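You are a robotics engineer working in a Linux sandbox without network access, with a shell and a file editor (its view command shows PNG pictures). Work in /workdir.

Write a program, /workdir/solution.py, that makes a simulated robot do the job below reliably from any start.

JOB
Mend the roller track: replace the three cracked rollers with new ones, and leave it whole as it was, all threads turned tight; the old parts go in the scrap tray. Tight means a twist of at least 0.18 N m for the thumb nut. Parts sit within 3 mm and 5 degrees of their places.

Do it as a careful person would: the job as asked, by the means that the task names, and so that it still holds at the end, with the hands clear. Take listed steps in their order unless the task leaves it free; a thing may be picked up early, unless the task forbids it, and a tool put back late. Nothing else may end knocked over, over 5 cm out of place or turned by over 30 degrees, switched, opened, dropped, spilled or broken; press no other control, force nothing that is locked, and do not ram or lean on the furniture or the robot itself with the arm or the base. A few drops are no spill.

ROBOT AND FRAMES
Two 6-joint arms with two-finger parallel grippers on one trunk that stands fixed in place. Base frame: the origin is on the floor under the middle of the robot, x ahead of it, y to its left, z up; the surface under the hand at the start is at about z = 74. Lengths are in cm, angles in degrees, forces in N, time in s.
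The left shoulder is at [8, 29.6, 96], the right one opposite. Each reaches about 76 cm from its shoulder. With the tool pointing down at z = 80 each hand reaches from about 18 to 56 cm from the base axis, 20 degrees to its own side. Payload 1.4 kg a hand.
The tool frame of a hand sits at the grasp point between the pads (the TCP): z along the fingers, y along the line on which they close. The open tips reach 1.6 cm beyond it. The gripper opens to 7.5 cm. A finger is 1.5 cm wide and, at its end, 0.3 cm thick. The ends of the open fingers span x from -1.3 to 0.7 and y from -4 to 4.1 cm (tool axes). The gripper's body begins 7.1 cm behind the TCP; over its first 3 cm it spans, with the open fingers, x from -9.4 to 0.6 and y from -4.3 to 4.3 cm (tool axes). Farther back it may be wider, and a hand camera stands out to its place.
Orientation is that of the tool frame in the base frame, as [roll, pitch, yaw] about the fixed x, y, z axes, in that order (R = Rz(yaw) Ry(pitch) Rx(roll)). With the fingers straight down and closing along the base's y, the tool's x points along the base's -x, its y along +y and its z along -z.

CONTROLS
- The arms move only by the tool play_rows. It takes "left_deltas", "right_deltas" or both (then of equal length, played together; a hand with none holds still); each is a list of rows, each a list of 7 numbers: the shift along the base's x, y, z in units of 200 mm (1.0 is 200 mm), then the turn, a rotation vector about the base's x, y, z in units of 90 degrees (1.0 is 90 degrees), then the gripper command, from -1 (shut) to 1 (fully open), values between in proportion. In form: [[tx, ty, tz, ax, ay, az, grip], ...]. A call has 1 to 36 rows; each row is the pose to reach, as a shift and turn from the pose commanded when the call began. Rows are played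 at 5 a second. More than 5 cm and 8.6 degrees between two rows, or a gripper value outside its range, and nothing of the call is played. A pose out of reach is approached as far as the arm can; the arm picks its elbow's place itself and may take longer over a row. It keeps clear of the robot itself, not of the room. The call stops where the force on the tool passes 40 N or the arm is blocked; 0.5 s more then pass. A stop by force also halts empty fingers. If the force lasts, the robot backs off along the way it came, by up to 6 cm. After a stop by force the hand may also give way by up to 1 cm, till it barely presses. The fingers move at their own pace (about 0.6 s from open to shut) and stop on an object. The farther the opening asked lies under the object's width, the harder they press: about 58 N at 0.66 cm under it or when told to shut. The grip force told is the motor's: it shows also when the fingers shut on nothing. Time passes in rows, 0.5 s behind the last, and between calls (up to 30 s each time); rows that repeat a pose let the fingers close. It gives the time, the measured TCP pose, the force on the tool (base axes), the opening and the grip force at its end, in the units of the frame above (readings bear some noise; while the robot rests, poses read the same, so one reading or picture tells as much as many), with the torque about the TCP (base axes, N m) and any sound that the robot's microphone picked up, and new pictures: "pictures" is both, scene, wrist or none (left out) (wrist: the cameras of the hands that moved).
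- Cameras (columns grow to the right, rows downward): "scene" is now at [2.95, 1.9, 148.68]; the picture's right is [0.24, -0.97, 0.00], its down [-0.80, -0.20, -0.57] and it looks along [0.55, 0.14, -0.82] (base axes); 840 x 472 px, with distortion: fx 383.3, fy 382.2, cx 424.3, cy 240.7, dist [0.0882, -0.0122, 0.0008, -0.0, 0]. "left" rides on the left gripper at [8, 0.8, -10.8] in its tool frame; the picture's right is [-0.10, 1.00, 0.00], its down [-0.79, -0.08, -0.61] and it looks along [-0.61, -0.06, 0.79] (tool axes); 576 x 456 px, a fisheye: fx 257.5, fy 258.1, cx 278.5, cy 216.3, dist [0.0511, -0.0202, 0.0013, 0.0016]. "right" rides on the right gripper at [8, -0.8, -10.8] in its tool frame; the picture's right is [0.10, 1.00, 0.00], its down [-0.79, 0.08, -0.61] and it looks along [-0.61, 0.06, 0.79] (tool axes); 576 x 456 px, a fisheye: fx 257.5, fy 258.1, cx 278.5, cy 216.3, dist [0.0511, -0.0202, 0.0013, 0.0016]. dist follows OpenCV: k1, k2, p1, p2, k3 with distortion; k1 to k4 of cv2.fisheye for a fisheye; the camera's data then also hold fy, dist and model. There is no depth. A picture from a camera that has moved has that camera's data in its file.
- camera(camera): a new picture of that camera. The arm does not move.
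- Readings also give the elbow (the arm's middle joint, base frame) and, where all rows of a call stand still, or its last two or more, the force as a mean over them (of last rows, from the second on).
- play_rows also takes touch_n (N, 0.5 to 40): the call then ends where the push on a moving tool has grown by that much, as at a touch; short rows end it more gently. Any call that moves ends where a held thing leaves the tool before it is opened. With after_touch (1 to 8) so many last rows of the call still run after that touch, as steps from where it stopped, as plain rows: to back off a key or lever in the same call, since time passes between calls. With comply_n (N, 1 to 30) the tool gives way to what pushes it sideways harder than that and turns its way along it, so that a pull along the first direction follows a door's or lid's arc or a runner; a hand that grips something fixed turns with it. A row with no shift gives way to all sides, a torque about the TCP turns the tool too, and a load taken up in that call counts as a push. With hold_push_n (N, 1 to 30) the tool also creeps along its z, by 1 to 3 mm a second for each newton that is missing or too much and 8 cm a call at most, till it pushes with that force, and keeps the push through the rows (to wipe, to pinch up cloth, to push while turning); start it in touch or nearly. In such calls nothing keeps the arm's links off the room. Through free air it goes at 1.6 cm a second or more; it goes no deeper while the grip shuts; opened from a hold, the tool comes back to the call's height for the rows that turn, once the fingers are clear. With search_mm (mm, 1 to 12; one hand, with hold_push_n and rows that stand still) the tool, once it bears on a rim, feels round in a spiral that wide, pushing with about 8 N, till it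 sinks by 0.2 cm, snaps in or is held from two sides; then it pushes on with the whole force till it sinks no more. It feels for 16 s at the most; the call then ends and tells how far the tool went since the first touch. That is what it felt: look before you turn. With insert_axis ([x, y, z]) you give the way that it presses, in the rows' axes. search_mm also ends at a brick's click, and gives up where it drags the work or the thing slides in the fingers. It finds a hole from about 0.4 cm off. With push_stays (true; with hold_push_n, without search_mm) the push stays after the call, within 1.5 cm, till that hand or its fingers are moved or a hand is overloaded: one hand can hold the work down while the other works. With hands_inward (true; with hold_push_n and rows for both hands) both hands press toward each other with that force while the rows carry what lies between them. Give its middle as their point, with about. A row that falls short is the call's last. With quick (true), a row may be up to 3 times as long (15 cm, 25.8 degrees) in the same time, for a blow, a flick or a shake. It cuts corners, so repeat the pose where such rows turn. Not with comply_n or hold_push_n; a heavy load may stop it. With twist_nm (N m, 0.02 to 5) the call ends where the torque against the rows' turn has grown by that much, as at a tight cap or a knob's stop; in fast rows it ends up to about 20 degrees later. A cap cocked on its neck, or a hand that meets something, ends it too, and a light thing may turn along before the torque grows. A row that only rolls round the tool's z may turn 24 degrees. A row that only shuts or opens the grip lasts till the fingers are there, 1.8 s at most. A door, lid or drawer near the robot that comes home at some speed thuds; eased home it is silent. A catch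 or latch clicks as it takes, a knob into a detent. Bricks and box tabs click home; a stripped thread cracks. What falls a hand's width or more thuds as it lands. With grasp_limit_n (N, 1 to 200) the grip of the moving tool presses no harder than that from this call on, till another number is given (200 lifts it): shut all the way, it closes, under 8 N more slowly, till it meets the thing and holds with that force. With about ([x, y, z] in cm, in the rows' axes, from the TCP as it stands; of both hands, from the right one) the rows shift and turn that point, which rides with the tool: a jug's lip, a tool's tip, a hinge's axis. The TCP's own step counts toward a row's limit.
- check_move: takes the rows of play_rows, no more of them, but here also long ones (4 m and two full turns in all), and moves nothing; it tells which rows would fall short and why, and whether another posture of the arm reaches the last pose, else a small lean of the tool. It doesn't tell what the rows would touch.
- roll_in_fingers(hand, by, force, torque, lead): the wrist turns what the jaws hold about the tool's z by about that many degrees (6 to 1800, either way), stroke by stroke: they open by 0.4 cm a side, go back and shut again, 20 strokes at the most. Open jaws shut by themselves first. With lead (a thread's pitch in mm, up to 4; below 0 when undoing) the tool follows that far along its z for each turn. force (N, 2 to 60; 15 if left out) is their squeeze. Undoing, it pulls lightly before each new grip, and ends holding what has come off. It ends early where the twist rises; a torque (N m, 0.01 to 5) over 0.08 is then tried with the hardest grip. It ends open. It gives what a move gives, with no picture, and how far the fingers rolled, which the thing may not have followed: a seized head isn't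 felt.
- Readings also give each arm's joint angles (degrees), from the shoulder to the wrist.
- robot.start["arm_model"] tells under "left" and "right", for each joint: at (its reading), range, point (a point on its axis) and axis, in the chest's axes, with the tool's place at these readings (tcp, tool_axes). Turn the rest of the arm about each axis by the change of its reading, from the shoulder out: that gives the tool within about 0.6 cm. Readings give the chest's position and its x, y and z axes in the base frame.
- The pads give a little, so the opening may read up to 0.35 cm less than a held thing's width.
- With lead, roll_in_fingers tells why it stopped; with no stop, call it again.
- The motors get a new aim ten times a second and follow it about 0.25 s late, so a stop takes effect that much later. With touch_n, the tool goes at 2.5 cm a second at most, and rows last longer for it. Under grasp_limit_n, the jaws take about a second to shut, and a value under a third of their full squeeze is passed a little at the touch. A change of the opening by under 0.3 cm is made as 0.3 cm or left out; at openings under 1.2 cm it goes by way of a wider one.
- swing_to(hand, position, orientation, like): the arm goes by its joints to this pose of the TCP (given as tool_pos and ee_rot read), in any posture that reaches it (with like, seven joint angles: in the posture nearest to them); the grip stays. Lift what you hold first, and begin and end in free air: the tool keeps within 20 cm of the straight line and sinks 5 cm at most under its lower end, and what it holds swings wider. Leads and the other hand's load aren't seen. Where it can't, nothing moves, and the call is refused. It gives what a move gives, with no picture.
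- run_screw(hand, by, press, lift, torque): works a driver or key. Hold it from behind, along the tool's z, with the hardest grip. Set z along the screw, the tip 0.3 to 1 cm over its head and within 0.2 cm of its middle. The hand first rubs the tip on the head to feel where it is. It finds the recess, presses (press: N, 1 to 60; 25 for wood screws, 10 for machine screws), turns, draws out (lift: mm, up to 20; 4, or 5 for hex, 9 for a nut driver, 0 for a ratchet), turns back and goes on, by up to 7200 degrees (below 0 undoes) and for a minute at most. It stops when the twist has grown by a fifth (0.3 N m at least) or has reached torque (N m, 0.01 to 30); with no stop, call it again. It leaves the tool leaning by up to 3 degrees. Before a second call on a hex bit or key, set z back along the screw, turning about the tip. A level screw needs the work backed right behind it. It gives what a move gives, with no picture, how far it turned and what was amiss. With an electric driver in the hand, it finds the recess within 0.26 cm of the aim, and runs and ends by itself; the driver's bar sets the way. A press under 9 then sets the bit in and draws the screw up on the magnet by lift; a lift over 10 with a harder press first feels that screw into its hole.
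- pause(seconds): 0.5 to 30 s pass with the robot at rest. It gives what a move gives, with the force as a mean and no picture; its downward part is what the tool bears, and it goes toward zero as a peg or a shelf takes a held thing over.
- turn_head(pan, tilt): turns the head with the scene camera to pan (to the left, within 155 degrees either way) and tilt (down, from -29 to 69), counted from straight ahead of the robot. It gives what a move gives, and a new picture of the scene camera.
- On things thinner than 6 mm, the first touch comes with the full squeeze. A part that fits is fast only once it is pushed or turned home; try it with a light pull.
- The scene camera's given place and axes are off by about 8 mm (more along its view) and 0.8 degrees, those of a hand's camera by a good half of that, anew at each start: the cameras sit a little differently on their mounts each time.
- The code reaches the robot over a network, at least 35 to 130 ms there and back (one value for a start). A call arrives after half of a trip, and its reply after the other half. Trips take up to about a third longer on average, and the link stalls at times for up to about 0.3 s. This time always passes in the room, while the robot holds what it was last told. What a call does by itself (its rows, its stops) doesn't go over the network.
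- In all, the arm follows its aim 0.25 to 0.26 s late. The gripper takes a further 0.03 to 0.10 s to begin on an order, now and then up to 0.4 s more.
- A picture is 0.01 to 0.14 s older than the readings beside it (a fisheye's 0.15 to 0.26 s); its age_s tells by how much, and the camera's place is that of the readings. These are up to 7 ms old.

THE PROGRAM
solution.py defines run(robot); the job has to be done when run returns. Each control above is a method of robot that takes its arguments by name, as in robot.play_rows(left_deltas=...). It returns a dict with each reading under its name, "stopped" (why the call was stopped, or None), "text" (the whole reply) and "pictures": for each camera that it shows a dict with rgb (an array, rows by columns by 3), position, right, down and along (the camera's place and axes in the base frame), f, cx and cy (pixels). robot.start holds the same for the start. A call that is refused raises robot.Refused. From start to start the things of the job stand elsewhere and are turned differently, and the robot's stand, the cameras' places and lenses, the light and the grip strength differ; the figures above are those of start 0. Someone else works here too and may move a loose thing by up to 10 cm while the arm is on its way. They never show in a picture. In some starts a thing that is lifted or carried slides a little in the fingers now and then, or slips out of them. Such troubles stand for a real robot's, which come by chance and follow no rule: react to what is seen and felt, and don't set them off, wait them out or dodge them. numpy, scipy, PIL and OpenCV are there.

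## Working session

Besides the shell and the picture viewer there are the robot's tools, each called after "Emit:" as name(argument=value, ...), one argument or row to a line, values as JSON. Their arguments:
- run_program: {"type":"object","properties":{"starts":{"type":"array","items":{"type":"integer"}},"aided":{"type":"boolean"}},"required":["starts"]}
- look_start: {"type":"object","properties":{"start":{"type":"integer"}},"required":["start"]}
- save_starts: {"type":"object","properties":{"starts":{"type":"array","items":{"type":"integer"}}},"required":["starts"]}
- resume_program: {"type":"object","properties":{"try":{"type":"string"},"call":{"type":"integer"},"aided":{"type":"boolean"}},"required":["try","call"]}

Start 0 reads:
time: 0.0
left_tool_pos: [32.29, 23.07, 97.04]
left_ee_rot: [-179.8, 0.5, 180.0]
left_force: [-0.2, -0.2, -1.4]
left_moment: [-0.01, -0.01, -0.02]
left_gripper_width: 7.51
left_gripper_force: 0.2
left_joint angles: [12.7, 8.7, 0.0, 97.2, 73.5, 89.9, 12.7]
left_elbow: [11.9, 28.69, 122.11]
right_tool_pos: [27.1, -3.77, 97.07]
right_ee_rot: [180.0, 0.2, -179.9]
right_force: [-0.1, -0.3, 0.7]
right_moment: [0.0, -0.05, 0.01]
right_gripper_width: 7.51
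right_gripper_force: 0.1
right_joint angles: [45.9, 20.7, 0.0, 82.1, 77.0, 90.2, 45.8]
right_elbow: [13.91, -21.91, 120.7]
chest position: [0.01, 0.0, 96.01]
chest axes: [[1.0, -0.0004, 0.0], [0.0004, 1.0, 0.0], [0.0, 0.0, 1.0]]
head pan, tilt: [14.2, 55.2]
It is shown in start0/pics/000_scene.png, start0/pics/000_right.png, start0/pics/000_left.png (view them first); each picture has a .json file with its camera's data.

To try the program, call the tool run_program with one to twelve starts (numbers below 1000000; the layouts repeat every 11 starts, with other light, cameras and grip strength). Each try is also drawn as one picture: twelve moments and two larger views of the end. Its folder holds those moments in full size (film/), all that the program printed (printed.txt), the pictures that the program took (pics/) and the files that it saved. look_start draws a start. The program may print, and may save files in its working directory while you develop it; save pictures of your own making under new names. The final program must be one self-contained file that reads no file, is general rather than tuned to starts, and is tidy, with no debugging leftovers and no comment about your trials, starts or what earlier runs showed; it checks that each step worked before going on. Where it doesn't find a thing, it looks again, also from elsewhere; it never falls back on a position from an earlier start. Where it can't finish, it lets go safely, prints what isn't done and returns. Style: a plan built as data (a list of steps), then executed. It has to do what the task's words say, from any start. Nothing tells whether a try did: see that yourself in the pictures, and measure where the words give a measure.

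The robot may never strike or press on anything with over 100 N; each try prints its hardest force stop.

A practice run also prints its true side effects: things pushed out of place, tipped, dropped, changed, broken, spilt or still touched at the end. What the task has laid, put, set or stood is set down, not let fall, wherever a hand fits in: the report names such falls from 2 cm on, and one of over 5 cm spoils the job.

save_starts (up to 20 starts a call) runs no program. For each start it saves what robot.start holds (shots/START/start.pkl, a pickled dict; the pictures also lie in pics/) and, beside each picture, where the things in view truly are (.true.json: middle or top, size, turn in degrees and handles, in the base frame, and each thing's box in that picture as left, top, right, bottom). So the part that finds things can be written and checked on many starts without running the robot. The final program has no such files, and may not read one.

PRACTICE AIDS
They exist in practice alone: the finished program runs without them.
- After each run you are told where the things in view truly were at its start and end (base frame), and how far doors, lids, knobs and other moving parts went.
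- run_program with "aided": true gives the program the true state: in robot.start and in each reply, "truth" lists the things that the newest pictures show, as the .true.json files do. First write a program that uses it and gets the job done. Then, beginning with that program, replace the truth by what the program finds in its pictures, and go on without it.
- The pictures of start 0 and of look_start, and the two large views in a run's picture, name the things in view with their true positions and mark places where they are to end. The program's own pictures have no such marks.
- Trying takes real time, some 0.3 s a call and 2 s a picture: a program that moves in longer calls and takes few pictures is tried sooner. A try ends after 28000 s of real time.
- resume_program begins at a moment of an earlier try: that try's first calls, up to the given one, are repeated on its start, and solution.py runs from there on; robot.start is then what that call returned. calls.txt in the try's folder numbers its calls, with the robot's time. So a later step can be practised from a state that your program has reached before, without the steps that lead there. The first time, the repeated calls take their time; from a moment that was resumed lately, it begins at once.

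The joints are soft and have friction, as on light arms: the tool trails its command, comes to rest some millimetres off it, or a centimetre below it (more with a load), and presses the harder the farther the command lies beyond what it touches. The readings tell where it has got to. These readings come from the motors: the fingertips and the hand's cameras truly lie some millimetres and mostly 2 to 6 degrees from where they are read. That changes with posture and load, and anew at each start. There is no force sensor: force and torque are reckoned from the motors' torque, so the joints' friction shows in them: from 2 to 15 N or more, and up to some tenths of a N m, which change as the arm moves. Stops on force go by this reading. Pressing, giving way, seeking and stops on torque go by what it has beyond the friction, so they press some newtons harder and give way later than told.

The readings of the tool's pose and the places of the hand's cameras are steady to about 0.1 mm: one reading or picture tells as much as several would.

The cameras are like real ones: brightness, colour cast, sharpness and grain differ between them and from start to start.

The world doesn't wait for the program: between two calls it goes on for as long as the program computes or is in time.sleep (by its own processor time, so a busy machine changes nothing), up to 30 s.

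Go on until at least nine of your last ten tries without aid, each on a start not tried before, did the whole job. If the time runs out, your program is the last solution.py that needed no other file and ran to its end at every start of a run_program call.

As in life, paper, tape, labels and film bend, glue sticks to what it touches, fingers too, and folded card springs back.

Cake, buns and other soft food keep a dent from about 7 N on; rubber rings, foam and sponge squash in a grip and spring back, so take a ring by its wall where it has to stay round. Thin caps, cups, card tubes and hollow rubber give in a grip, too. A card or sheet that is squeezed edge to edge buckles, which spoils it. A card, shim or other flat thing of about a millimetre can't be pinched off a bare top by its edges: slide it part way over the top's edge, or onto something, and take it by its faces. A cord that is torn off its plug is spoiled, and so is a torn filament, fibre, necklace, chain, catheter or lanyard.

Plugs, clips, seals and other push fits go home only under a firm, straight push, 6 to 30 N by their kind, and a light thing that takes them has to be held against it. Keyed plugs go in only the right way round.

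```bash
cd /workdir; ls -laR . | head -50; nproc; free -g; python3 -c "import cv2, scipy, numpy; print(cv2.__version__, scipy.__version__, numpy.__version__)"
```

```text
.:
total 16
drwxr-xr-x  4 agent agent 4096 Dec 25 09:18 .
drwxr-xr-x 22 root  root  4096 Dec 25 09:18 ..
drwxr-xr-x  2 agent agent 4096 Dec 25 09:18 pics
drwxr-xr-x  3 agent agent 4096 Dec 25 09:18 start0

./pics:
total 8
drwxr-xr-x 2 agent agent 4096 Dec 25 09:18 .
drwxr-xr-x 4 agent agent 4096 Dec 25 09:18 ..

./start0:
total 12
drwxr-xr-x 3 agent agent 4096 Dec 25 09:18 .
drwxr-xr-x 4 agent agent 4096 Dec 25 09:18 ..
drwxr-xr-x 2 agent agent 4096 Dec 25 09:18 pics

./start0/pics:
total 1244
drwxr-xr-x 2 agent agent   4096 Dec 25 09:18 .
drwxr-xr-x 3 agent agent   4096 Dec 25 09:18 ..
-rw-r--r-- 1 agent agent    272 Jan  1  1970 000_left.json
-rw-r--r-- 1 agent agent 388530 Jan  1  1970 000_left.png
-rw-r--r-- 1 agent agent    270 Jan  1  1970 000_right.json
-rw-r--r-- 1 agent agent 306385 Jan  1  1970 000_right.png
-rw-r--r-- 1 agent agent    269 Jan  1  1970 000_scene.json
-rw-r--r-- 1 agent agent 556123 Jan  1  1970 000_scene.png
2
               total        used        free      shared  buff/cache   available
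Mem:               3           0           3           0           0           3
Swap:              0           0           0
4.12.0 1.16.1 2.3.5
```

View /workdir/start0/pics/000_scene.png

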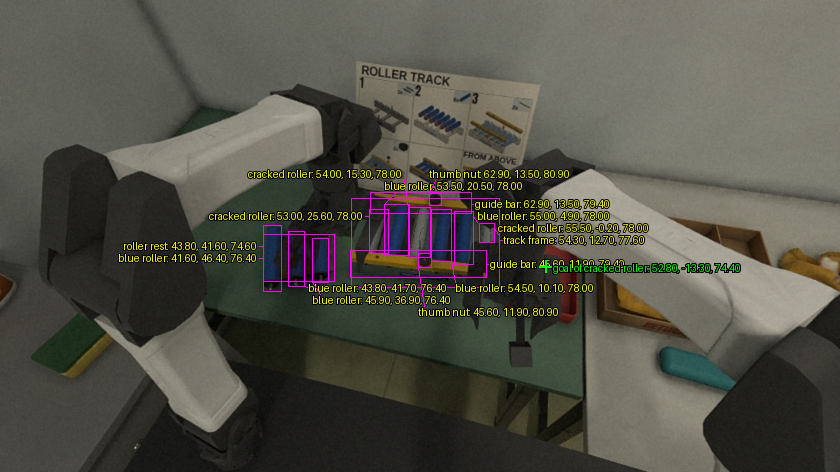

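View /workdir/start0/pics/000_right.png

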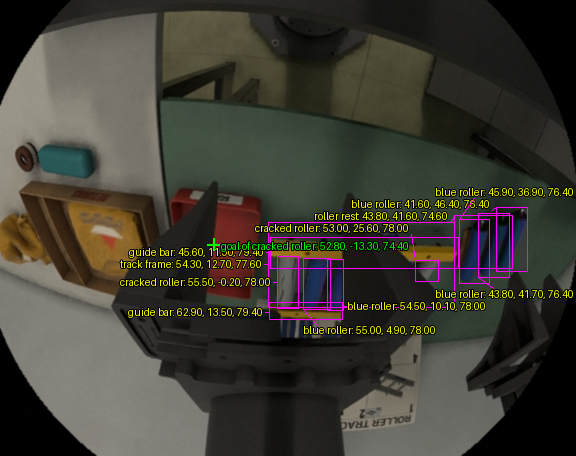

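View /workdir/start0/pics/000_left.png

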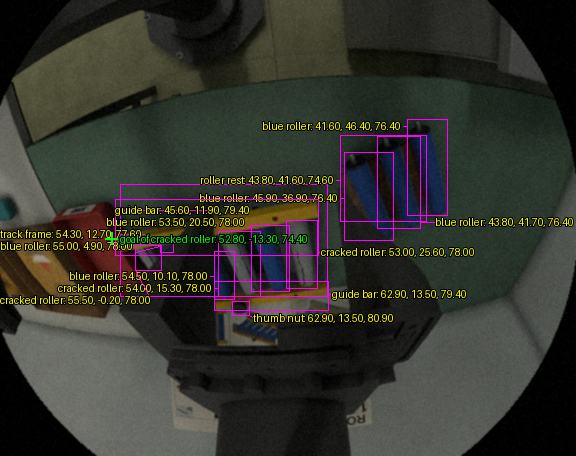

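Emit:
save_starts(
  starts=[0,1,2,3,4,5,6,7,8,9,10],
)

```text
shots/0: start.pkl, pics/000_scene.true.json, pics/000_right.true.json, pics/000_left.true.json
shots/1: start.pkl, pics/000_scene.true.json, pics/000_right.true.json, pics/000_left.true.json
shots/2: start.pkl, pics/000_scene.true.json, pics/000_right.true.json, pics/000_left.true.json
shots/3: start.pkl, pics/000_scene.true.json, pics/000_right.true.json, pics/000_left.true.json
shots/4: start.pkl, pics/000_scene.true.json, pics/000_right.true.json, pics/000_left.true.json
shots/5: start.pkl, pics/000_scene.true.json, pics/000_right.true.json, pics/000_left.true.json
shots/6: start.pkl, pics/000_scene.true.json, pics/000_right.true.json, pics/000_left.true.json
shots/7: start.pkl, pics/000_scene.true.json, pics/000_right.true.json, pics/000_left.true.json
shots/8: start.pkl, pics/000_scene.true.json, pics/000_right.true.json, pics/000_left.true.json
shots/9: start.pkl, pics/000_scene.true.json, pics/000_right.true.json, pics/000_left.true.json
shots/10: start.pkl, pics/000_scene.true.json, pics/000_right.true.json, pics/000_left.true.json
```

```bash
cd /workdir; cat start0/pics/*.json; pip list 2>/dev/null | head -50
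```

```text
{"position": [24.17, 23.97, 107.85], "right": [0.0957, 0.9954, -0.0008], "down": [0.7804, -0.0745, 0.6208], "along": [0.6179, -0.06, -0.7839], "f": 257.5, "cx": 278.5, "cy": 216.3, "fy": 258.1, "dist": [0.0511, -0.0202, 0.0013, 0.0016], "model": "fisheye", "age_s": 0.225}{"position": [19.1, -4.57, 107.84], "right": [-0.1006, 0.995, 0.0004], "down": [0.7835, 0.0789, 0.6164], "along": [0.6133, 0.0623, -0.7874], "f": 257.5, "cx": 278.5, "cy": 216.3, "fy": 258.1, "dist": [0.0511, -0.0202, 0.0013, 0.0016], "model": "fisheye", "age_s": 0.247}{"position": [2.95, 1.9, 148.68], "right": [0.2445, -0.9696, 0.0], "down": [-0.7959, -0.2007, -0.5712], "along": [0.5539, 0.1397, -0.8208], "f": 383.3, "cx": 424.3, "cy": 240.7, "fy": 382.2, "dist": [0.0882, -0.0122, 0.0008, -0.0, 0], "model": "radial", "age_s": 0.102}
```

```bash
cd /workdir; ls shots/0 shots/0/pics; cat shots/0/pics/000_scene.true.json; python3 -c "
import pickle
d=pickle.load(open('shots/0/start.pkl','rb'))
for k,v in d.items():
    if k=='pictures':
        for c,p in v.items(): print(c,{a:(b if a!='rgb' else b.shape) for a,b in p.items()})
    else: print(k,repr(v))
"
```

```text
shots/0:
pics
start.pkl

shots/0/pics:
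000_left.json
000_left.png
000_left.true.json
000_right.json
000_right.png
000_right.true.json
000_scene.json
000_scene.png
000_scene.true.json
{"time_s": 0.0, "things": [{"name": "track frame", "centre": [54.3, 12.7, 77.6], "size": [32.4, 19.4, 7.3], "yaw": -84.0, "tilt": 0, "foot_top_z": [74.0, 81.3], "box": [351, 198, 499, 287]}, {"name": "blue roller", "centre": [41.6, 46.4, 76.4], "size": [3.2, 3.2, 17.8], "yaw": -66.0, "tilt": 90, "foot_top_z": [74.6, 78.2], "box": [263, 225, 281, 291]}, {"name": "blue roller", "centre": [53.5, 20.5, 78.0], "size": [3.2, 3.2, 17.8], "yaw": -84.0, "tilt": 90, "foot_top_z": [76.4, 79.6], "box": [384, 204, 409, 255]}, {"name": "blue roller", "centre": [43.8, 41.7, 76.4], "size": [3.2, 3.2, 17.8], "yaw": -66.0, "tilt": 90, "foot_top_z": [74.6, 78.2], "box": [288, 231, 304, 286]}, {"name": "blue roller", "centre": [54.5, 10.1, 78.0], "size": [3.2, 3.2, 17.8], "yaw": -84.0, "tilt": 90, "foot_top_z": [76.4, 79.6], "box": [431, 209, 451, 261]}, {"name": "blue roller", "centre": [55.0, 4.9, 78.0], "size": [3.2, 3.2, 17.8], "yaw": -84.0, "tilt": 90, "foot_top_z": [76.4, 79.6], "box": [454, 211, 473, 264]}, {"name": "blue roller", "centre": [45.9, 36.9, 76.4], "size": [3.2, 3.2, 17.8], "yaw": -66.0, "tilt": 90, "foot_top_z": [74.6, 78.2], "box": [312, 238, 328, 282]}, {"name": "guide bar", "centre": [45.6, 11.9, 79.4], "size": [32.4, 2.0, 1.6], "yaw": -84.0, "tilt": 0, "foot_top_z": [78.6, 80.2], "box": [350, 250, 486, 277]}, {"name": "guide bar", "centre": [62.9, 13.5, 79.4], "size": [32.4, 2.0, 1.6], "yaw": -84.0, "tilt": 0, "foot_top_z": [78.6, 80.2], "box": [370, 192, 471, 213]}, {"name": "thumb nut", "centre": [45.6, 11.9, 80.9], "size": [2.9, 2.9, 1.5], "yaw": -84.0, "tilt": 0, "foot_top_z": [80.2, 81.7], "box": [418, 253, 431, 267]}, {"name":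 "thumb nut", "centre": [62.9, 13.5, 80.9], "size": [2.9, 2.9, 1.5], "yaw": -84.0, "tilt": 0, "foot_top_z": [80.2, 81.7], "box": [429, 193, 441, 205]}, {"name": "cracked roller", "centre": [53.0, 25.6, 78.0], "size": [3.2, 3.2, 17.8], "yaw": -84.0, "tilt": 90, "foot_top_z": [76.4, 79.6], "box": [369, 209, 388, 253]}, {"name": "cracked roller", "centre": [54.0, 15.3, 78.0], "size": [3.2, 3.2, 17.8], "yaw": -84.0, "tilt": 90, "foot_top_z": [76.4, 79.6], "box": [408, 207, 430, 257]}, {"name": "cracked roller", "centre": [55.5, -0.2, 78.0], "size": [3.2, 3.2, 17.8], "yaw": -84.0, "tilt": 90, "foot_top_z": [76.4, 79.6], "box": [479, 223, 494, 242]}, {"name": "scrap", "top": [52.8, -13.3, 74.4], "size": [13.4, 21.9], "yaw": -90.0}, {"name": "roller rest", "centre": [43.8, 41.6, 74.6], "size": [15.2, 11.0, 1.3], "yaw": -66.0, "tilt": 0, "foot_top_z": [74.0, 75.3], "box": [263, 234, 334, 281]}]}stopped None
text 'time: 0.0\nleft_tool_pos: [32.29, 23.07, 97.04]\nleft_ee_rot: [-179.8, 0.5, 180.0]\nleft_force: [-0.2, -0.2, -1.4]\nleft_moment: [-0.01, -0.01, -0.02]\nleft_gripper_width: 7.51\nleft_gripper_force: 0.2\nleft_joint angles: [12.7, 8.7, 0.0, 97.2, 73.5, 89.9, 12.7]\nleft_elbow: [11.9, 28.69, 122.11]\nright_tool_pos: [27.1, -3.77, 97.07]\nright_ee_rot: [180.0, 0.2, -179.9]\nright_force: [-0.1, -0.3, 0.7]\nright_moment: [0.0, -0.05, 0.01]\nright_gripper_width: 7.51\nright_gripper_force: 0.1\nright_joint angles: [45.9, 20.7, 0.0, 82.1, 77.0, 90.2, 45.8]\nright_elbow: [13.91, -21.91, 120.7]\nchest position: [0.01, 0.0, 96.01]\nchest axes: [[1.0, -0.0004, 0.0], [0.0004, 1.0, 0.0], [0.0, 0.0, 1.0]]\nhead pan, tilt: [14.2, 55.2]'
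time 0.0
left_tool_pos [32.29, 23.07, 97.04]
left_ee_rot [-179.8, 0.5, 180.0]
left_force [-0.2, -0.2, -1.4]
left_moment [-0.01, -0.01, -0.02]
left_gripper_width 7.51
left_gripper_force 0.2
left_joint angles [12.7, 8.7, 0.0, 97.2, 73.5, 89.9, 12.7]
left_elbow [11.9, 28.69, 122.11]
right_tool_pos [27.1, -3.77, 97.07]
right_ee_rot [180.0, 0.2, -179.9]
right_force [-0.1, -0.3, 0.7]
right_moment [0.0, -0.05, 0.01]
right_gripper_width 7.51
right_gripper_force 0.1
right_joint angles [45.9, 20.7, 0.0, 82.1, 77.0, 90.2, 45.8]
right_elbow [13.91, -21.91, 120.7]
chest position [0.01, 0.0, 96.01]
chest axes [[1.0, -0.0004, 0.0], [0.0004, 1.0, 0.0], [0.0, 0.0, 1.0]]
head pan, tilt [14.2, 55.2]
scene {'position': array([  2.95,   1.9 , 148.68]), 'right': array([ 0.2445, -0.9696,  0.    ]), 'down': array([-0.7959, -0.2007, -0.5712]), 'along': array([ 0.5539,  0.1397, -0.8208]), 'f': 383.3, 'cx': 424.3, 'cy': 240.7, 'fy': 382.2, 'dist': array([ 0.0882, -0.0122,  0.0008, -0.    ,  0.    ]), 'model': 'radial', 'age_s': 0.102, 'rgb': (472, 840, 3)}
right {'position': array([ 19.1 ,  -4.57, 107.84]), 'right': array([-1.006e-01,  9.950e-01,  4.000e-04]), 'down': array([0.7835, 0.0789, 0.6164]), 'along': array([ 0.6133,  0.0623, -0.7874]), 'f': 257.5, 'cx': 278.5, 'cy': 216.3, 'fy': 258.1, 'dist': array([ 0.0511, -0.0202,  0.0013,  0.0016]), 'model': 'fisheye', 'age_s': 0.247, 'rgb': (456, 576, 3)}
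left {'position': array([ 24.17,  23.97, 107.85]), 'right': array([ 9.570e-02,  9.954e-01, -8.000e-04]), 'down': array([ 0.7804, -0.0745,  0.6208]), 'along': array([ 0.6179, -0.06  , -0.7839]), 'f': 257.5, 'cx': 278.5, 'cy': 216.3, 'fy': 258.1, 'dist': array([ 0.0511, -0.0202,  0.0013,  0.0016]), 'model': 'fisheye', 'age_s': 0.225, 'rgb': (456, 576, 3)}
arm_model {'left': {'at': [12.67, 8.72, 0.0, 97.25, 73.46, 89.93, 12.73], 'range': [[-148.0, 173.0], [-88.0, 118.0], [0.0, 0.0], [2.0, 175.0], [-88.0, 88.0], [2.0, 178.0], [-118.0, 118.0]], 'point': [[6.0, 30.0, -4.09], [7.95, 29.56, 0.0], [7.95, 29.56, 0.0], [11.85, 28.68, 26.1], [36.45, 23.15, 25.12], [40.37, 22.27, 17.76], [36.55, 23.13, 14.19]], 'axis': [[0.0, 0.0, -1.0], [0.2194, 0.9756, 0.0], [0.0, 0.0, 0.0], [0.2194, 0.9756, 0.0], [0.2194, 0.9756, 0.0], [0.9756, -0.2193, 0.01], [-0.0095, 0.0033, 1.0]], 'slides': [False, False, False, False, False, False, False], 'tcp': [32.28, 23.08, 1.05], 'tool_axes': [[-1.0, -0.001, -0.0095], [-0.0009, 1.0, -0.0034], [0.0095, -0.0033, -1.0]]}, 'right': {'at': [45.89, 20.67, 0.0, 82.15, 77.05, 90.16, 45.76], 'range': [[-148.0, 173.0], [-88.0, 118.0], [0.0, 0.0], [2.0, 175.0], [-88.0, 88.0], [2.0, 178.0], [-118.0, 118.0]], 'point': [[6.0, -30.0, -4.09], [7.39, -28.56, 0.0], [7.39, -28.56, 0.0], [13.88, -21.87, 24.7], [31.43, -3.76, 25.12], [34.19, -0.91, 17.73], [31.46, -3.75, 14.19]], 'axis': [[0.0, 0.0, 1.0], [-0.7181, 0.696, 0.0], [0.0, 0.0, 0.0], [-0.7181, 0.696, 0.0], [-0.7181, 0.696, 0.0], [-0.696, -0.7181, -0.0024], [0.0037, -0.0002, -1.0]], 'slides': [False, False, False, False, False, False, False], 'tcp': [27.1, -3.76, 1.07], 'tool_axes': [[-1.0, -0.0023, -0.0037], [-0.0023, 1.0, -0.0002], [0.0037, -0.0002, -1.0]]}}
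```

View /workdir/shots/0/pics/000_scene.png

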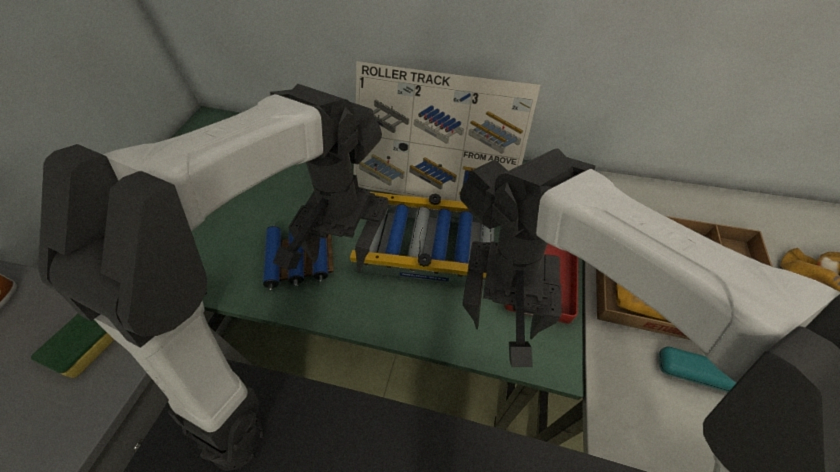

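```bash
cd /workdir; mkdir -p tmp; python3 -c "
import cv2, numpy as np, json, pickle
ims=[cv2.imread(f'shots/{i}/pics/000_scene.png') for i in range(11)]
ims.append(np.zeros_like(ims[0]))
for k in range(3):
    s=ims[4*k:4*k+4]
    cv2.imwrite(f'tmp/m{k}.png',np.vstack([np.hstack(s[:2]),np.hstack(s[2:])]))
for i in range(11):
    T={}
    print('---',i)
    d=pickle.load(open(f'shots/{i}/start.pkl','rb'))
    print(d['left_tool_pos'],d['right_tool_pos'],d['head pan, tilt'],d['chest position'],d['pictures']['scene']['position'], d['pictures']['scene']['f'], d['pictures']['left']['f'])
    seen=set()
    for c in ['scene','left','right']:
      for t in json.load(open(f'shots/{i}/pics/000_{c}.true.json'))['things']:
        key=(t['name'],tuple(t.get('centre',t.get('top'))))
        if key in seen: continue
        seen.add(key)
        print('  ',t['name'],t.get('centre',t.get('top')),t['size'],t['yaw'],t.get('foot_top_z'))
"
```

```text
--- 0
[32.29, 23.07, 97.04] [27.1, -3.77, 97.07] [14.2, 55.2] [0.01, 0.0, 96.01] [  2.95   1.9  148.68] 383.3 257.5
   track frame [54.3, 12.7, 77.6] [32.4, 19.4, 7.3] -84.0 [74.0, 81.3]
   blue roller [41.6, 46.4, 76.4] [3.2, 3.2, 17.8] -66.0 [74.6, 78.2]
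   blue roller [53.5, 20.5, 78.0] [3.2, 3.2, 17.8] -84.0 [76.4, 79.6]
   blue roller [43.8, 41.7, 76.4] [3.2, 3.2, 17.8] -66.0 [74.6, 78.2]
   blue roller [54.5, 10.1, 78.0] [3.2, 3.2, 17.8] -84.0 [76.4, 79.6]
   blue roller [55.0, 4.9, 78.0] [3.2, 3.2, 17.8] -84.0 [76.4, 79.6]
   blue roller [45.9, 36.9, 76.4] [3.2, 3.2, 17.8] -66.0 [74.6, 78.2]
   guide bar [45.6, 11.9, 79.4] [32.4, 2.0, 1.6] -84.0 [78.6, 80.2]
   guide bar [62.9, 13.5, 79.4] [32.4, 2.0, 1.6] -84.0 [78.6, 80.2]
   thumb nut [45.6, 11.9, 80.9] [2.9, 2.9, 1.5] -84.0 [80.2, 81.7]
   thumb nut [62.9, 13.5, 80.9] [2.9, 2.9, 1.5] -84.0 [80.2, 81.7]
   cracked roller [53.0, 25.6, 78.0] [3.2, 3.2, 17.8] -84.0 [76.4, 79.6]
   cracked roller [54.0, 15.3, 78.0] [3.2, 3.2, 17.8] -84.0 [76.4, 79.6]
   cracked roller [55.5, -0.2, 78.0] [3.2, 3.2, 17.8] -84.0 [76.4, 79.6]
   scrap [52.8, -13.3, 74.4] [13.4, 21.9] -90.0 None
   roller rest [43.8, 41.6, 74.6] [15.2, 11.0, 1.3] -66.0 [74.0, 75.3]
--- 1
[34.78, 32.28, 97.1] [27.24, -2.46, 97.04] [26.3, 57.1] [-0.01, 0.01, 96.01] [  2.17   3.35 148.41] 321.2 257.5
   track frame [55.5, 19.2, 77.6] [32.4, 19.4, 7.3] -86.0 [74.0, 81.3]
   blue roller [49.3, 51.7, 76.4] [3.2, 3.2, 17.8] -95.0 [74.6, 78.2]
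   blue roller [54.9, 27.0, 78.0] [3.2, 3.2, 17.8] -86.0 [76.4, 79.6]
   blue roller [48.9, 46.5, 76.4] [3.2, 3.2, 17.8] -95.0 [74.6, 78.2]
   blue roller [55.6, 16.6, 78.0] [3.2, 3.2, 17.8] -86.0 [76.4, 79.6]
   blue roller [56.0, 11.4, 78.0] [3.2, 3.2, 17.8] -86.0 [76.4, 79.6]
   blue roller [48.5, 41.3, 76.4] [3.2, 3.2, 17.8] -95.0 [74.6, 78.2]
   guide bar [46.8, 18.6, 79.4] [32.4, 2.0, 1.6] -86.0 [78.6, 80.2]
   guide bar [64.1, 19.8, 79.4] [32.4, 2.0, 1.6] -86.0 [78.6, 80.2]
   thumb nut [46.8, 18.6, 80.9] [2.9, 2.9, 1.5] -86.0 [80.2, 81.7]
   thumb nut [64.1, 19.8, 80.9] [2.9, 2.9, 1.5] -86.0 [80.2, 81.7]
   cracked roller [54.5, 32.2, 78.0] [3.2, 3.2, 17.8] -86.0 [76.4, 79.6]
   cracked roller [55.3, 21.8, 78.0] [3.2, 3.2, 17.8] -86.0 [76.4, 79.6]
   cracked roller [56.4, 6.2, 78.0] [3.2, 3.2, 17.8] -86.0 [76.4, 79.6]
   scrap [57.8, -8.3, 74.4] [13.4, 21.9] -90.0 None
   roller rest [48.9, 46.4, 74.6] [15.2, 11.0, 1.3] -95.0 [74.0, 75.3]
--- 2
[31.27, 24.05, 102.05] [26.8, -5.0, 97.12] [6.4, 54.6] [-0.02, 0.0, 96.01] [  3.21   0.88 148.77] 290.3 257.5
   track frame [53.8, 13.7, 77.6] [32.4, 19.4, 7.3] -80.0 [74.0, 81.3]
   blue roller [56.9, 49.8, 76.4] [3.2, 3.2, 17.8] -120.0 [74.6, 78.2]
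   blue roller [52.4, 21.4, 78.0] [3.2, 3.2, 17.8] -80.0 [76.4, 79.6]
   blue roller [54.3, 45.3, 76.4] [3.2, 3.2, 17.8] -120.0 [74.6, 78.2]
   blue roller [54.2, 11.1, 78.0] [3.2, 3.2, 17.8] -80.0 [76.4, 79.6]
   blue roller [55.2, 6.0, 78.0] [3.2, 3.2, 17.8] -80.0 [76.4, 79.6]
   blue roller [51.7, 40.8, 76.4] [3.2, 3.2, 17.8] -120.0 [74.6, 78.2]
   guide bar [45.2, 12.1, 79.4] [32.4, 2.0, 1.6] -80.0 [78.6, 80.2]
   guide bar [62.3, 15.2, 79.4] [32.4, 2.0, 1.6] -80.0 [78.6, 80.2]
   thumb nut [45.2, 12.1, 80.9] [2.9, 2.9, 1.5] -80.0 [80.2, 81.7]
   thumb nut [62.3, 15.2, 80.9] [2.9, 2.9, 1.5] -80.0 [80.2, 81.7]
   cracked roller [51.4, 26.5, 78.0] [3.2, 3.2, 17.8] -80.0 [76.4, 79.6]
   cracked roller [53.3, 16.2, 78.0] [3.2, 3.2, 17.8] -80.0 [76.4, 79.6]
   cracked roller [56.1, 0.9, 78.0] [3.2, 3.2, 17.8] -80.0 [76.4, 79.6]
   scrap [52.8, -13.3, 74.4] [13.4, 21.9] -90.0 None
   scrap tray [52.8, -13.3, 76.0] [14.0, 22.5, 4.0] -90.0 [74.0, 78.0]
--- 3
[31.04, 28.48, 99.73] [27.23, 1.1, 97.03] [24.9, 56.0] [0.0, 0.01, 96.0] [  2.37   3.24 148.57] 317.2 257.5
   track frame [53.1, 19.4, 77.6] [32.4, 19.4, 7.3] -84.0 [74.0, 81.3]
   blue roller [53.9, 53.0, 76.4] [3.2, 3.2, 17.8] -95.0 [74.6, 78.2]
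   blue roller [52.4, 27.2, 78.0] [3.2, 3.2, 17.8] -84.0 [76.4, 79.6]
   blue roller [53.4, 47.8, 76.4] [3.2, 3.2, 17.8] -95.0 [74.6, 78.2]
   blue roller [53.4, 16.8, 78.0] [3.2, 3.2, 17.8] -84.0 [76.4, 79.6]
   blue roller [53.9, 11.6, 78.0] [3.2, 3.2, 17.8] -84.0 [76.4, 79.6]
   blue roller [52.9, 42.7, 76.4] [3.2, 3.2, 17.8] -95.0 [74.6, 78.2]
   guide bar [44.5, 18.5, 79.4] [32.4, 2.0, 1.6] -84.0 [78.6, 80.2]
   guide bar [61.8, 20.2, 79.4] [32.4, 2.0, 1.6] -84.0 [78.6, 80.2]
   thumb nut [44.5, 18.5, 80.9] [2.9, 2.9, 1.5] -84.0 [80.2, 81.7]
   thumb nut [61.8, 20.2, 80.9] [2.9, 2.9, 1.5] -84.0 [80.2, 81.7]
   cracked roller [51.9, 32.3, 78.0] [3.2, 3.2, 17.8] -84.0 [76.4, 79.6]
   cracked roller [52.9, 22.0, 78.0] [3.2, 3.2, 17.8] -84.0 [76.4, 79.6]
   cracked roller [54.4, 6.5, 78.0] [3.2, 3.2, 17.8] -84.0 [76.4, 79.6]
   scrap [52.8, -8.3, 74.4] [13.4, 21.9] -90.0 None
   scrap tray [52.8, -8.3, 76.0] [14.0, 22.5, 4.0] -90.0 [74.0, 78.0]
--- 4
[34.76, 23.24, 100.28] [27.19, -1.53, 97.09] [26.3, 59.7] [-0.0, 0.01, 96.01] [  1.89   3.2  148.08] 295.8 257.5
   track frame [53.7, 13.9, 77.6] [32.4, 19.4, 7.3] -84.0 [74.0, 81.3]
   blue roller [41.2, 48.3, 76.4] [3.2, 3.2, 17.8] -59.0 [74.6, 78.2]
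   blue roller [53.0, 21.7, 78.0] [3.2, 3.2, 17.8] -84.0 [76.4, 79.6]
   blue roller [43.8, 43.8, 76.4] [3.2, 3.2, 17.8] -59.0 [74.6, 78.2]
   blue roller [54.0, 11.4, 78.0] [3.2, 3.2, 17.8] -84.0 [76.4, 79.6]
   blue roller [54.5, 6.2, 78.0] [3.2, 3.2, 17.8] -84.0 [76.4, 79.6]
   blue roller [46.5, 39.4, 76.4] [3.2, 3.2, 17.8] -59.0 [74.6, 78.2]
   guide bar [45.1, 13.1, 79.4] [32.4, 2.0, 1.6] -84.0 [78.6, 80.2]
   guide bar [62.4, 14.8, 79.4] [32.4, 2.0, 1.6] -84.0 [78.6, 80.2]
   thumb nut [45.1, 13.1, 80.9] [2.9, 2.9, 1.5] -84.0 [80.2, 81.7]
   thumb nut [62.4, 14.8, 80.9] [2.9, 2.9, 1.5] -84.0 [80.2, 81.7]
   cracked roller [52.5, 26.9, 78.0] [3.2, 3.2, 17.8] -84.0 [76.4, 79.6]
   cracked roller [53.5, 16.5, 78.0] [3.2, 3.2, 17.8] -84.0 [76.4, 79.6]
   cracked roller [55.0, 1.0, 78.0] [3.2, 3.2, 17.8] -84.0 [76.4, 79.6]
   scrap [52.8, -13.3, 74.4] [13.4, 21.9] -90.0 None
   roller rest [43.9, 43.8, 74.6] [15.2, 11.0, 1.3] -59.0 [74.0, 75.3]
--- 5
[32.5, 22.25, 97.08] [26.66, -4.94, 97.1] [11.3, 55.3] [0.02, -0.01, 96.01] [  3.02   1.52 148.66] 368.6 257.5
   track frame [54.6, 13.3, 77.6] [32.4, 19.4, 7.3] -86.0 [74.0, 81.3]
   blue roller [53.8, 48.0, 76.4] [3.2, 3.2, 17.8] -100.0 [74.6, 78.2]
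   blue roller [54.0, 21.1, 78.0] [3.2, 3.2, 17.8] -86.0 [76.4, 79.6]
   blue roller [52.9, 42.9, 76.4] [3.2, 3.2, 17.8] -100.0 [74.6, 78.2]
   blue roller [54.8, 10.7, 78.0] [3.2, 3.2, 17.8] -86.0 [76.4, 79.6]
   blue roller [55.2, 5.5, 78.0] [3.2, 3.2, 17.8] -86.0 [76.4, 79.6]
   blue roller [52.1, 37.8, 76.4] [3.2, 3.2, 17.8] -100.0 [74.6, 78.2]
   guide bar [45.9, 12.7, 79.4] [32.4, 2.0, 1.6] -86.0 [78.6, 80.2]
   guide bar [63.3, 13.9, 79.4] [32.4, 2.0, 1.6] -86.0 [78.6, 80.2]
   thumb nut [45.9, 12.7, 80.9] [2.9, 2.9, 1.5] -86.0 [80.2, 81.7]
   thumb nut [63.3, 13.9, 80.9] [2.9, 2.9, 1.5] -86.0 [80.2, 81.7]
   cracked roller [53.6, 26.3, 78.0] [3.2, 3.2, 17.8] -86.0 [76.4, 79.6]
   cracked roller [54.4, 15.9, 78.0] [3.2, 3.2, 17.8] -86.0 [76.4, 79.6]
   cracked roller [55.5, 0.4, 78.0] [3.2, 3.2, 17.8] -86.0 [76.4, 79.6]
   scrap [52.8, -13.3, 74.4] [13.4, 21.9] -90.0 None
   scrap tray [52.8, -13.3, 76.0] [14.0, 22.5, 4.0] -90.0 [74.0, 78.0]
--- 6
[29.43, 26.39, 102.67] [26.72, -5.91, 97.07] [19.3, 56.6] [0.0, -0.0, 95.99] [  2.58   2.51 148.48] 381.6 257.5
   track frame [54.3, 14.0, 77.6] [32.4, 19.4, 7.3] -86.0 [74.0, 81.3]
   blue roller [40.2, 46.5, 76.4] [3.2, 3.2, 17.8] -83.0 [74.6, 78.2]
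   blue roller [53.7, 21.8, 78.0] [3.2, 3.2, 17.8] -86.0 [76.4, 79.6]
   blue roller [40.8, 41.3, 76.4] [3.2, 3.2, 17.8] -83.0 [74.6, 78.2]
   blue roller [54.5, 11.4, 78.0] [3.2, 3.2, 17.8] -86.0 [76.4, 79.6]
   blue roller [54.8, 6.2, 78.0] [3.2, 3.2, 17.8] -86.0 [76.4, 79.6]
   blue roller [41.5, 36.1, 76.4] [3.2, 3.2, 17.8] -83.0 [74.6, 78.2]
   guide bar [45.6, 13.4, 79.4] [32.4, 2.0, 1.6] -86.0 [78.6, 80.2]
   guide bar [63.0, 14.6, 79.4] [32.4, 2.0, 1.6] -86.0 [78.6, 80.2]
   thumb nut [45.6, 13.4, 80.9] [2.9, 2.9, 1.5] -86.0 [80.2, 81.7]
   thumb nut [63.0, 14.6, 80.9] [2.9, 2.9, 1.5] -86.0 [80.2, 81.7]
   cracked roller [53.4, 27.0, 78.0] [3.2, 3.2, 17.8] -86.0 [76.4, 79.6]
   cracked roller [54.1, 16.6, 78.0] [3.2, 3.2, 17.8] -86.0 [76.4, 79.6]
   cracked roller [55.2, 1.1, 78.0] [3.2, 3.2, 17.8] -86.0 [76.4, 79.6]
   scrap [52.8, -13.3, 74.4] [13.4, 21.9] -90.0 None
   roller rest [40.8, 41.2, 74.6] [15.2, 11.0, 1.3] -83.0 [74.0, 75.3]
--- 7
[32.1, 22.95, 101.13] [29.32, -41.04, 96.69] [23.9, 51.3] [0.01, 0.0, 96.01] [  2.93   3.33 149.21] 364.3 257.5
   track frame [54.8, 12.6, 77.6] [32.4, 19.4, 7.3] -85.0 [74.0, 81.3]
   blue roller [41.7, 47.7, 76.4] [3.2, 3.2, 17.8] -78.0 [74.6, 78.2]
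   blue roller [54.1, 20.4, 78.0] [3.2, 3.2, 17.8] -85.0 [76.4, 79.6]
   blue roller [42.8, 42.6, 76.4] [3.2, 3.2, 17.8] -78.0 [74.6, 78.2]
   blue roller [55.0, 10.0, 78.0] [3.2, 3.2, 17.8] -85.0 [76.4, 79.6]
   blue roller [55.5, 4.8, 78.0] [3.2, 3.2, 17.8] -85.0 [76.4, 79.6]
   blue roller [43.9, 37.6, 76.4] [3.2, 3.2, 17.8] -78.0 [74.6, 78.2]
   guide bar [46.1, 11.8, 79.4] [32.4, 2.0, 1.6] -85.0 [78.6, 80.2]
   guide bar [63.5, 13.4, 79.4] [32.4, 2.0, 1.6] -85.0 [78.6, 80.2]
   thumb nut [46.1, 11.8, 80.9] [2.9, 2.9, 1.5] -85.0 [80.2, 81.7]
   thumb nut [63.5, 13.4, 80.9] [2.9, 2.9, 1.5] -85.0 [80.2, 81.7]
   cracked roller [53.6, 25.6, 78.0] [3.2, 3.2, 17.8] -85.0 [76.4, 79.6]
   cracked roller [54.6, 15.2, 78.0] [3.2, 3.2, 17.8] -85.0 [76.4, 79.6]
   cracked roller [56.0, -0.3, 78.0] [3.2, 3.2, 17.8] -85.0 [76.4, 79.6]
   scrap [52.8, -13.3, 74.4] [13.4, 21.9] -90.0 None
   glasses case [37.8, -42.0, 75.8] [5.0, 12.5, 3.6] -3.0 [74.0, 77.6]
--- 8
[36.17, 23.54, 97.07] [26.65, -6.54, 97.12] [24.1, 59.6] [-0.0, 0.02, 96.01] [  2.01   2.96 148.1 ] 286.6 257.5
   track frame [54.5, 13.6, 77.6] [32.4, 19.4, 7.3] -89.0 [74.0, 81.3]
   blue roller [46.8, 49.1, 76.4] [3.2, 3.2, 17.8] -62.0 [74.6, 78.2]
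   blue roller [54.4, 21.4, 78.0] [3.2, 3.2, 17.8] -89.0 [76.4, 79.6]
   blue roller [49.2, 44.5, 76.4] [3.2, 3.2, 17.8] -62.0 [74.6, 78.2]
   blue roller [54.6, 11.0, 78.0] [3.2, 3.2, 17.8] -89.0 [76.4, 79.6]
   blue roller [54.7, 5.8, 78.0] [3.2, 3.2, 17.8] -89.0 [76.4, 79.6]
   blue roller [51.7, 39.9, 76.4] [3.2, 3.2, 17.8] -62.0 [74.6, 78.2]
   guide bar [45.9, 13.4, 79.4] [32.4, 2.0, 1.6] -89.0 [78.6, 80.2]
   guide bar [63.2, 13.8, 79.4] [32.4, 2.0, 1.6] -89.0 [78.6, 80.2]
   thumb nut [45.9, 13.4, 80.9] [2.9, 2.9, 1.5] -89.0 [80.2, 81.7]
   thumb nut [63.2, 13.8, 80.9] [2.9, 2.9, 1.5] -89.0 [80.2, 81.7]
   cracked roller [54.3, 26.6, 78.0] [3.2, 3.2, 17.8] -89.0 [76.4, 79.6]
   cracked roller [54.5, 16.2, 78.0] [3.2, 3.2, 17.8] -89.0 [76.4, 79.6]
   cracked roller [54.8, 0.6, 78.0] [3.2, 3.2, 17.8] -89.0 [76.4, 79.6]
   scrap [52.8, -13.3, 74.4] [13.4, 21.9] -90.0 None
   roller rest [49.3, 44.4, 74.6] [15.2, 11.0, 1.3] -62.0 [74.0, 75.3]
--- 9
[26.24, 29.37, 101.23] [27.31, -0.86, 97.04] [17.8, 50.7] [-0.01, -0.01, 96.01] [  3.3    2.53 149.31] 287.0 257.5
   track frame [53.4, 18.4, 77.6] [32.4, 19.4, 7.3] -83.0 [74.0, 81.3]
   blue roller [52.0, 55.5, 76.4] [3.2, 3.2, 17.8] -84.0 [74.6, 78.2]
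   blue roller [52.4, 26.1, 78.0] [3.2, 3.2, 17.8] -83.0 [76.4, 79.6]
   blue roller [52.5, 50.4, 76.4] [3.2, 3.2, 17.8] -84.0 [74.6, 78.2]
   blue roller [53.7, 15.8, 78.0] [3.2, 3.2, 17.8] -83.0 [76.4, 79.6]
   blue roller [54.4, 10.6, 78.0] [3.2, 3.2, 17.8] -83.0 [76.4, 79.6]
   blue roller [53.1, 45.2, 76.4] [3.2, 3.2, 17.8] -84.0 [74.6, 78.2]
   guide bar [44.8, 17.3, 79.4] [32.4, 2.0, 1.6] -83.0 [78.6, 80.2]
   guide bar [62.0, 19.5, 79.4] [32.4, 2.0, 1.6] -83.0 [78.6, 80.2]
   thumb nut [44.8, 17.3, 80.9] [2.9, 2.9, 1.5] -83.0 [80.2, 81.7]
   thumb nut [62.0, 19.5, 80.9] [2.9, 2.9, 1.5] -83.0 [80.2, 81.7]
   cracked roller [51.7, 31.3, 78.0] [3.2, 3.2, 17.8] -83.0 [76.4, 79.6]
   cracked roller [53.1, 21.0, 78.0] [3.2, 3.2, 17.8] -83.0 [76.4, 79.6]
   cracked roller [55.1, 5.5, 78.0] [3.2, 3.2, 17.8] -83.0 [76.4, 79.6]
   scrap [52.8, -8.3, 74.4] [13.4, 21.9] -90.0 None
   scrap tray [52.8, -8.3, 76.0] [14.0, 22.5, 4.0] -90.0 [74.0, 78.0]
--- 10
[32.43, 22.64, 97.1] [27.19, -1.27, 97.06] [15.6, 65.5] [-0.02, 0.01, 96.01] [  1.6    1.73 147.39] 304.3 257.5
   track frame [53.9, 13.4, 77.6] [32.4, 19.4, 7.3] -81.0 [74.0, 81.3]
   blue roller [46.5, 48.8, 76.4] [3.2, 3.2, 17.8] -95.0 [74.6, 78.2]
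   blue roller [52.7, 21.1, 78.0] [3.2, 3.2, 17.8] -81.0 [76.4, 79.6]
   blue roller [46.0, 43.6, 76.4] [3.2, 3.2, 17.8] -95.0 [74.6, 78.2]
   blue roller [54.3, 10.9, 78.0] [3.2, 3.2, 17.8] -81.0 [76.4, 79.6]
   blue roller [55.1, 5.7, 78.0] [3.2, 3.2, 17.8] -81.0 [76.4, 79.6]
   blue roller [45.6, 38.5, 76.4] [3.2, 3.2, 17.8] -95.0 [74.6, 78.2]
   guide bar [45.3, 12.1, 79.4] [32.4, 2.0, 1.6] -81.0 [78.6, 80.2]
   guide bar [62.5, 14.8, 79.4] [32.4, 2.0, 1.6] -81.0 [78.6, 80.2]
   thumb nut [45.3, 12.1, 80.9] [2.9, 2.9, 1.5] -81.0 [80.2, 81.7]
   thumb nut [62.5, 14.8, 80.9] [2.9, 2.9, 1.5] -81.0 [80.2, 81.7]
   cracked roller [51.9, 26.3, 78.0] [3.2, 3.2, 17.8] -81.0 [76.4, 79.6]
   cracked roller [53.5, 16.0, 78.0] [3.2, 3.2, 17.8] -81.0 [76.4, 79.6]
   cracked roller [55.9, 0.6, 78.0] [3.2, 3.2, 17.8] -81.0 [76.4, 79.6]
   scrap [52.8, -13.3, 74.4] [13.4, 21.9] -90.0 None
   roller rest [46.0, 43.6, 74.6] [15.2, 11.0, 1.3] -95.0 [74.0, 75.3]
```

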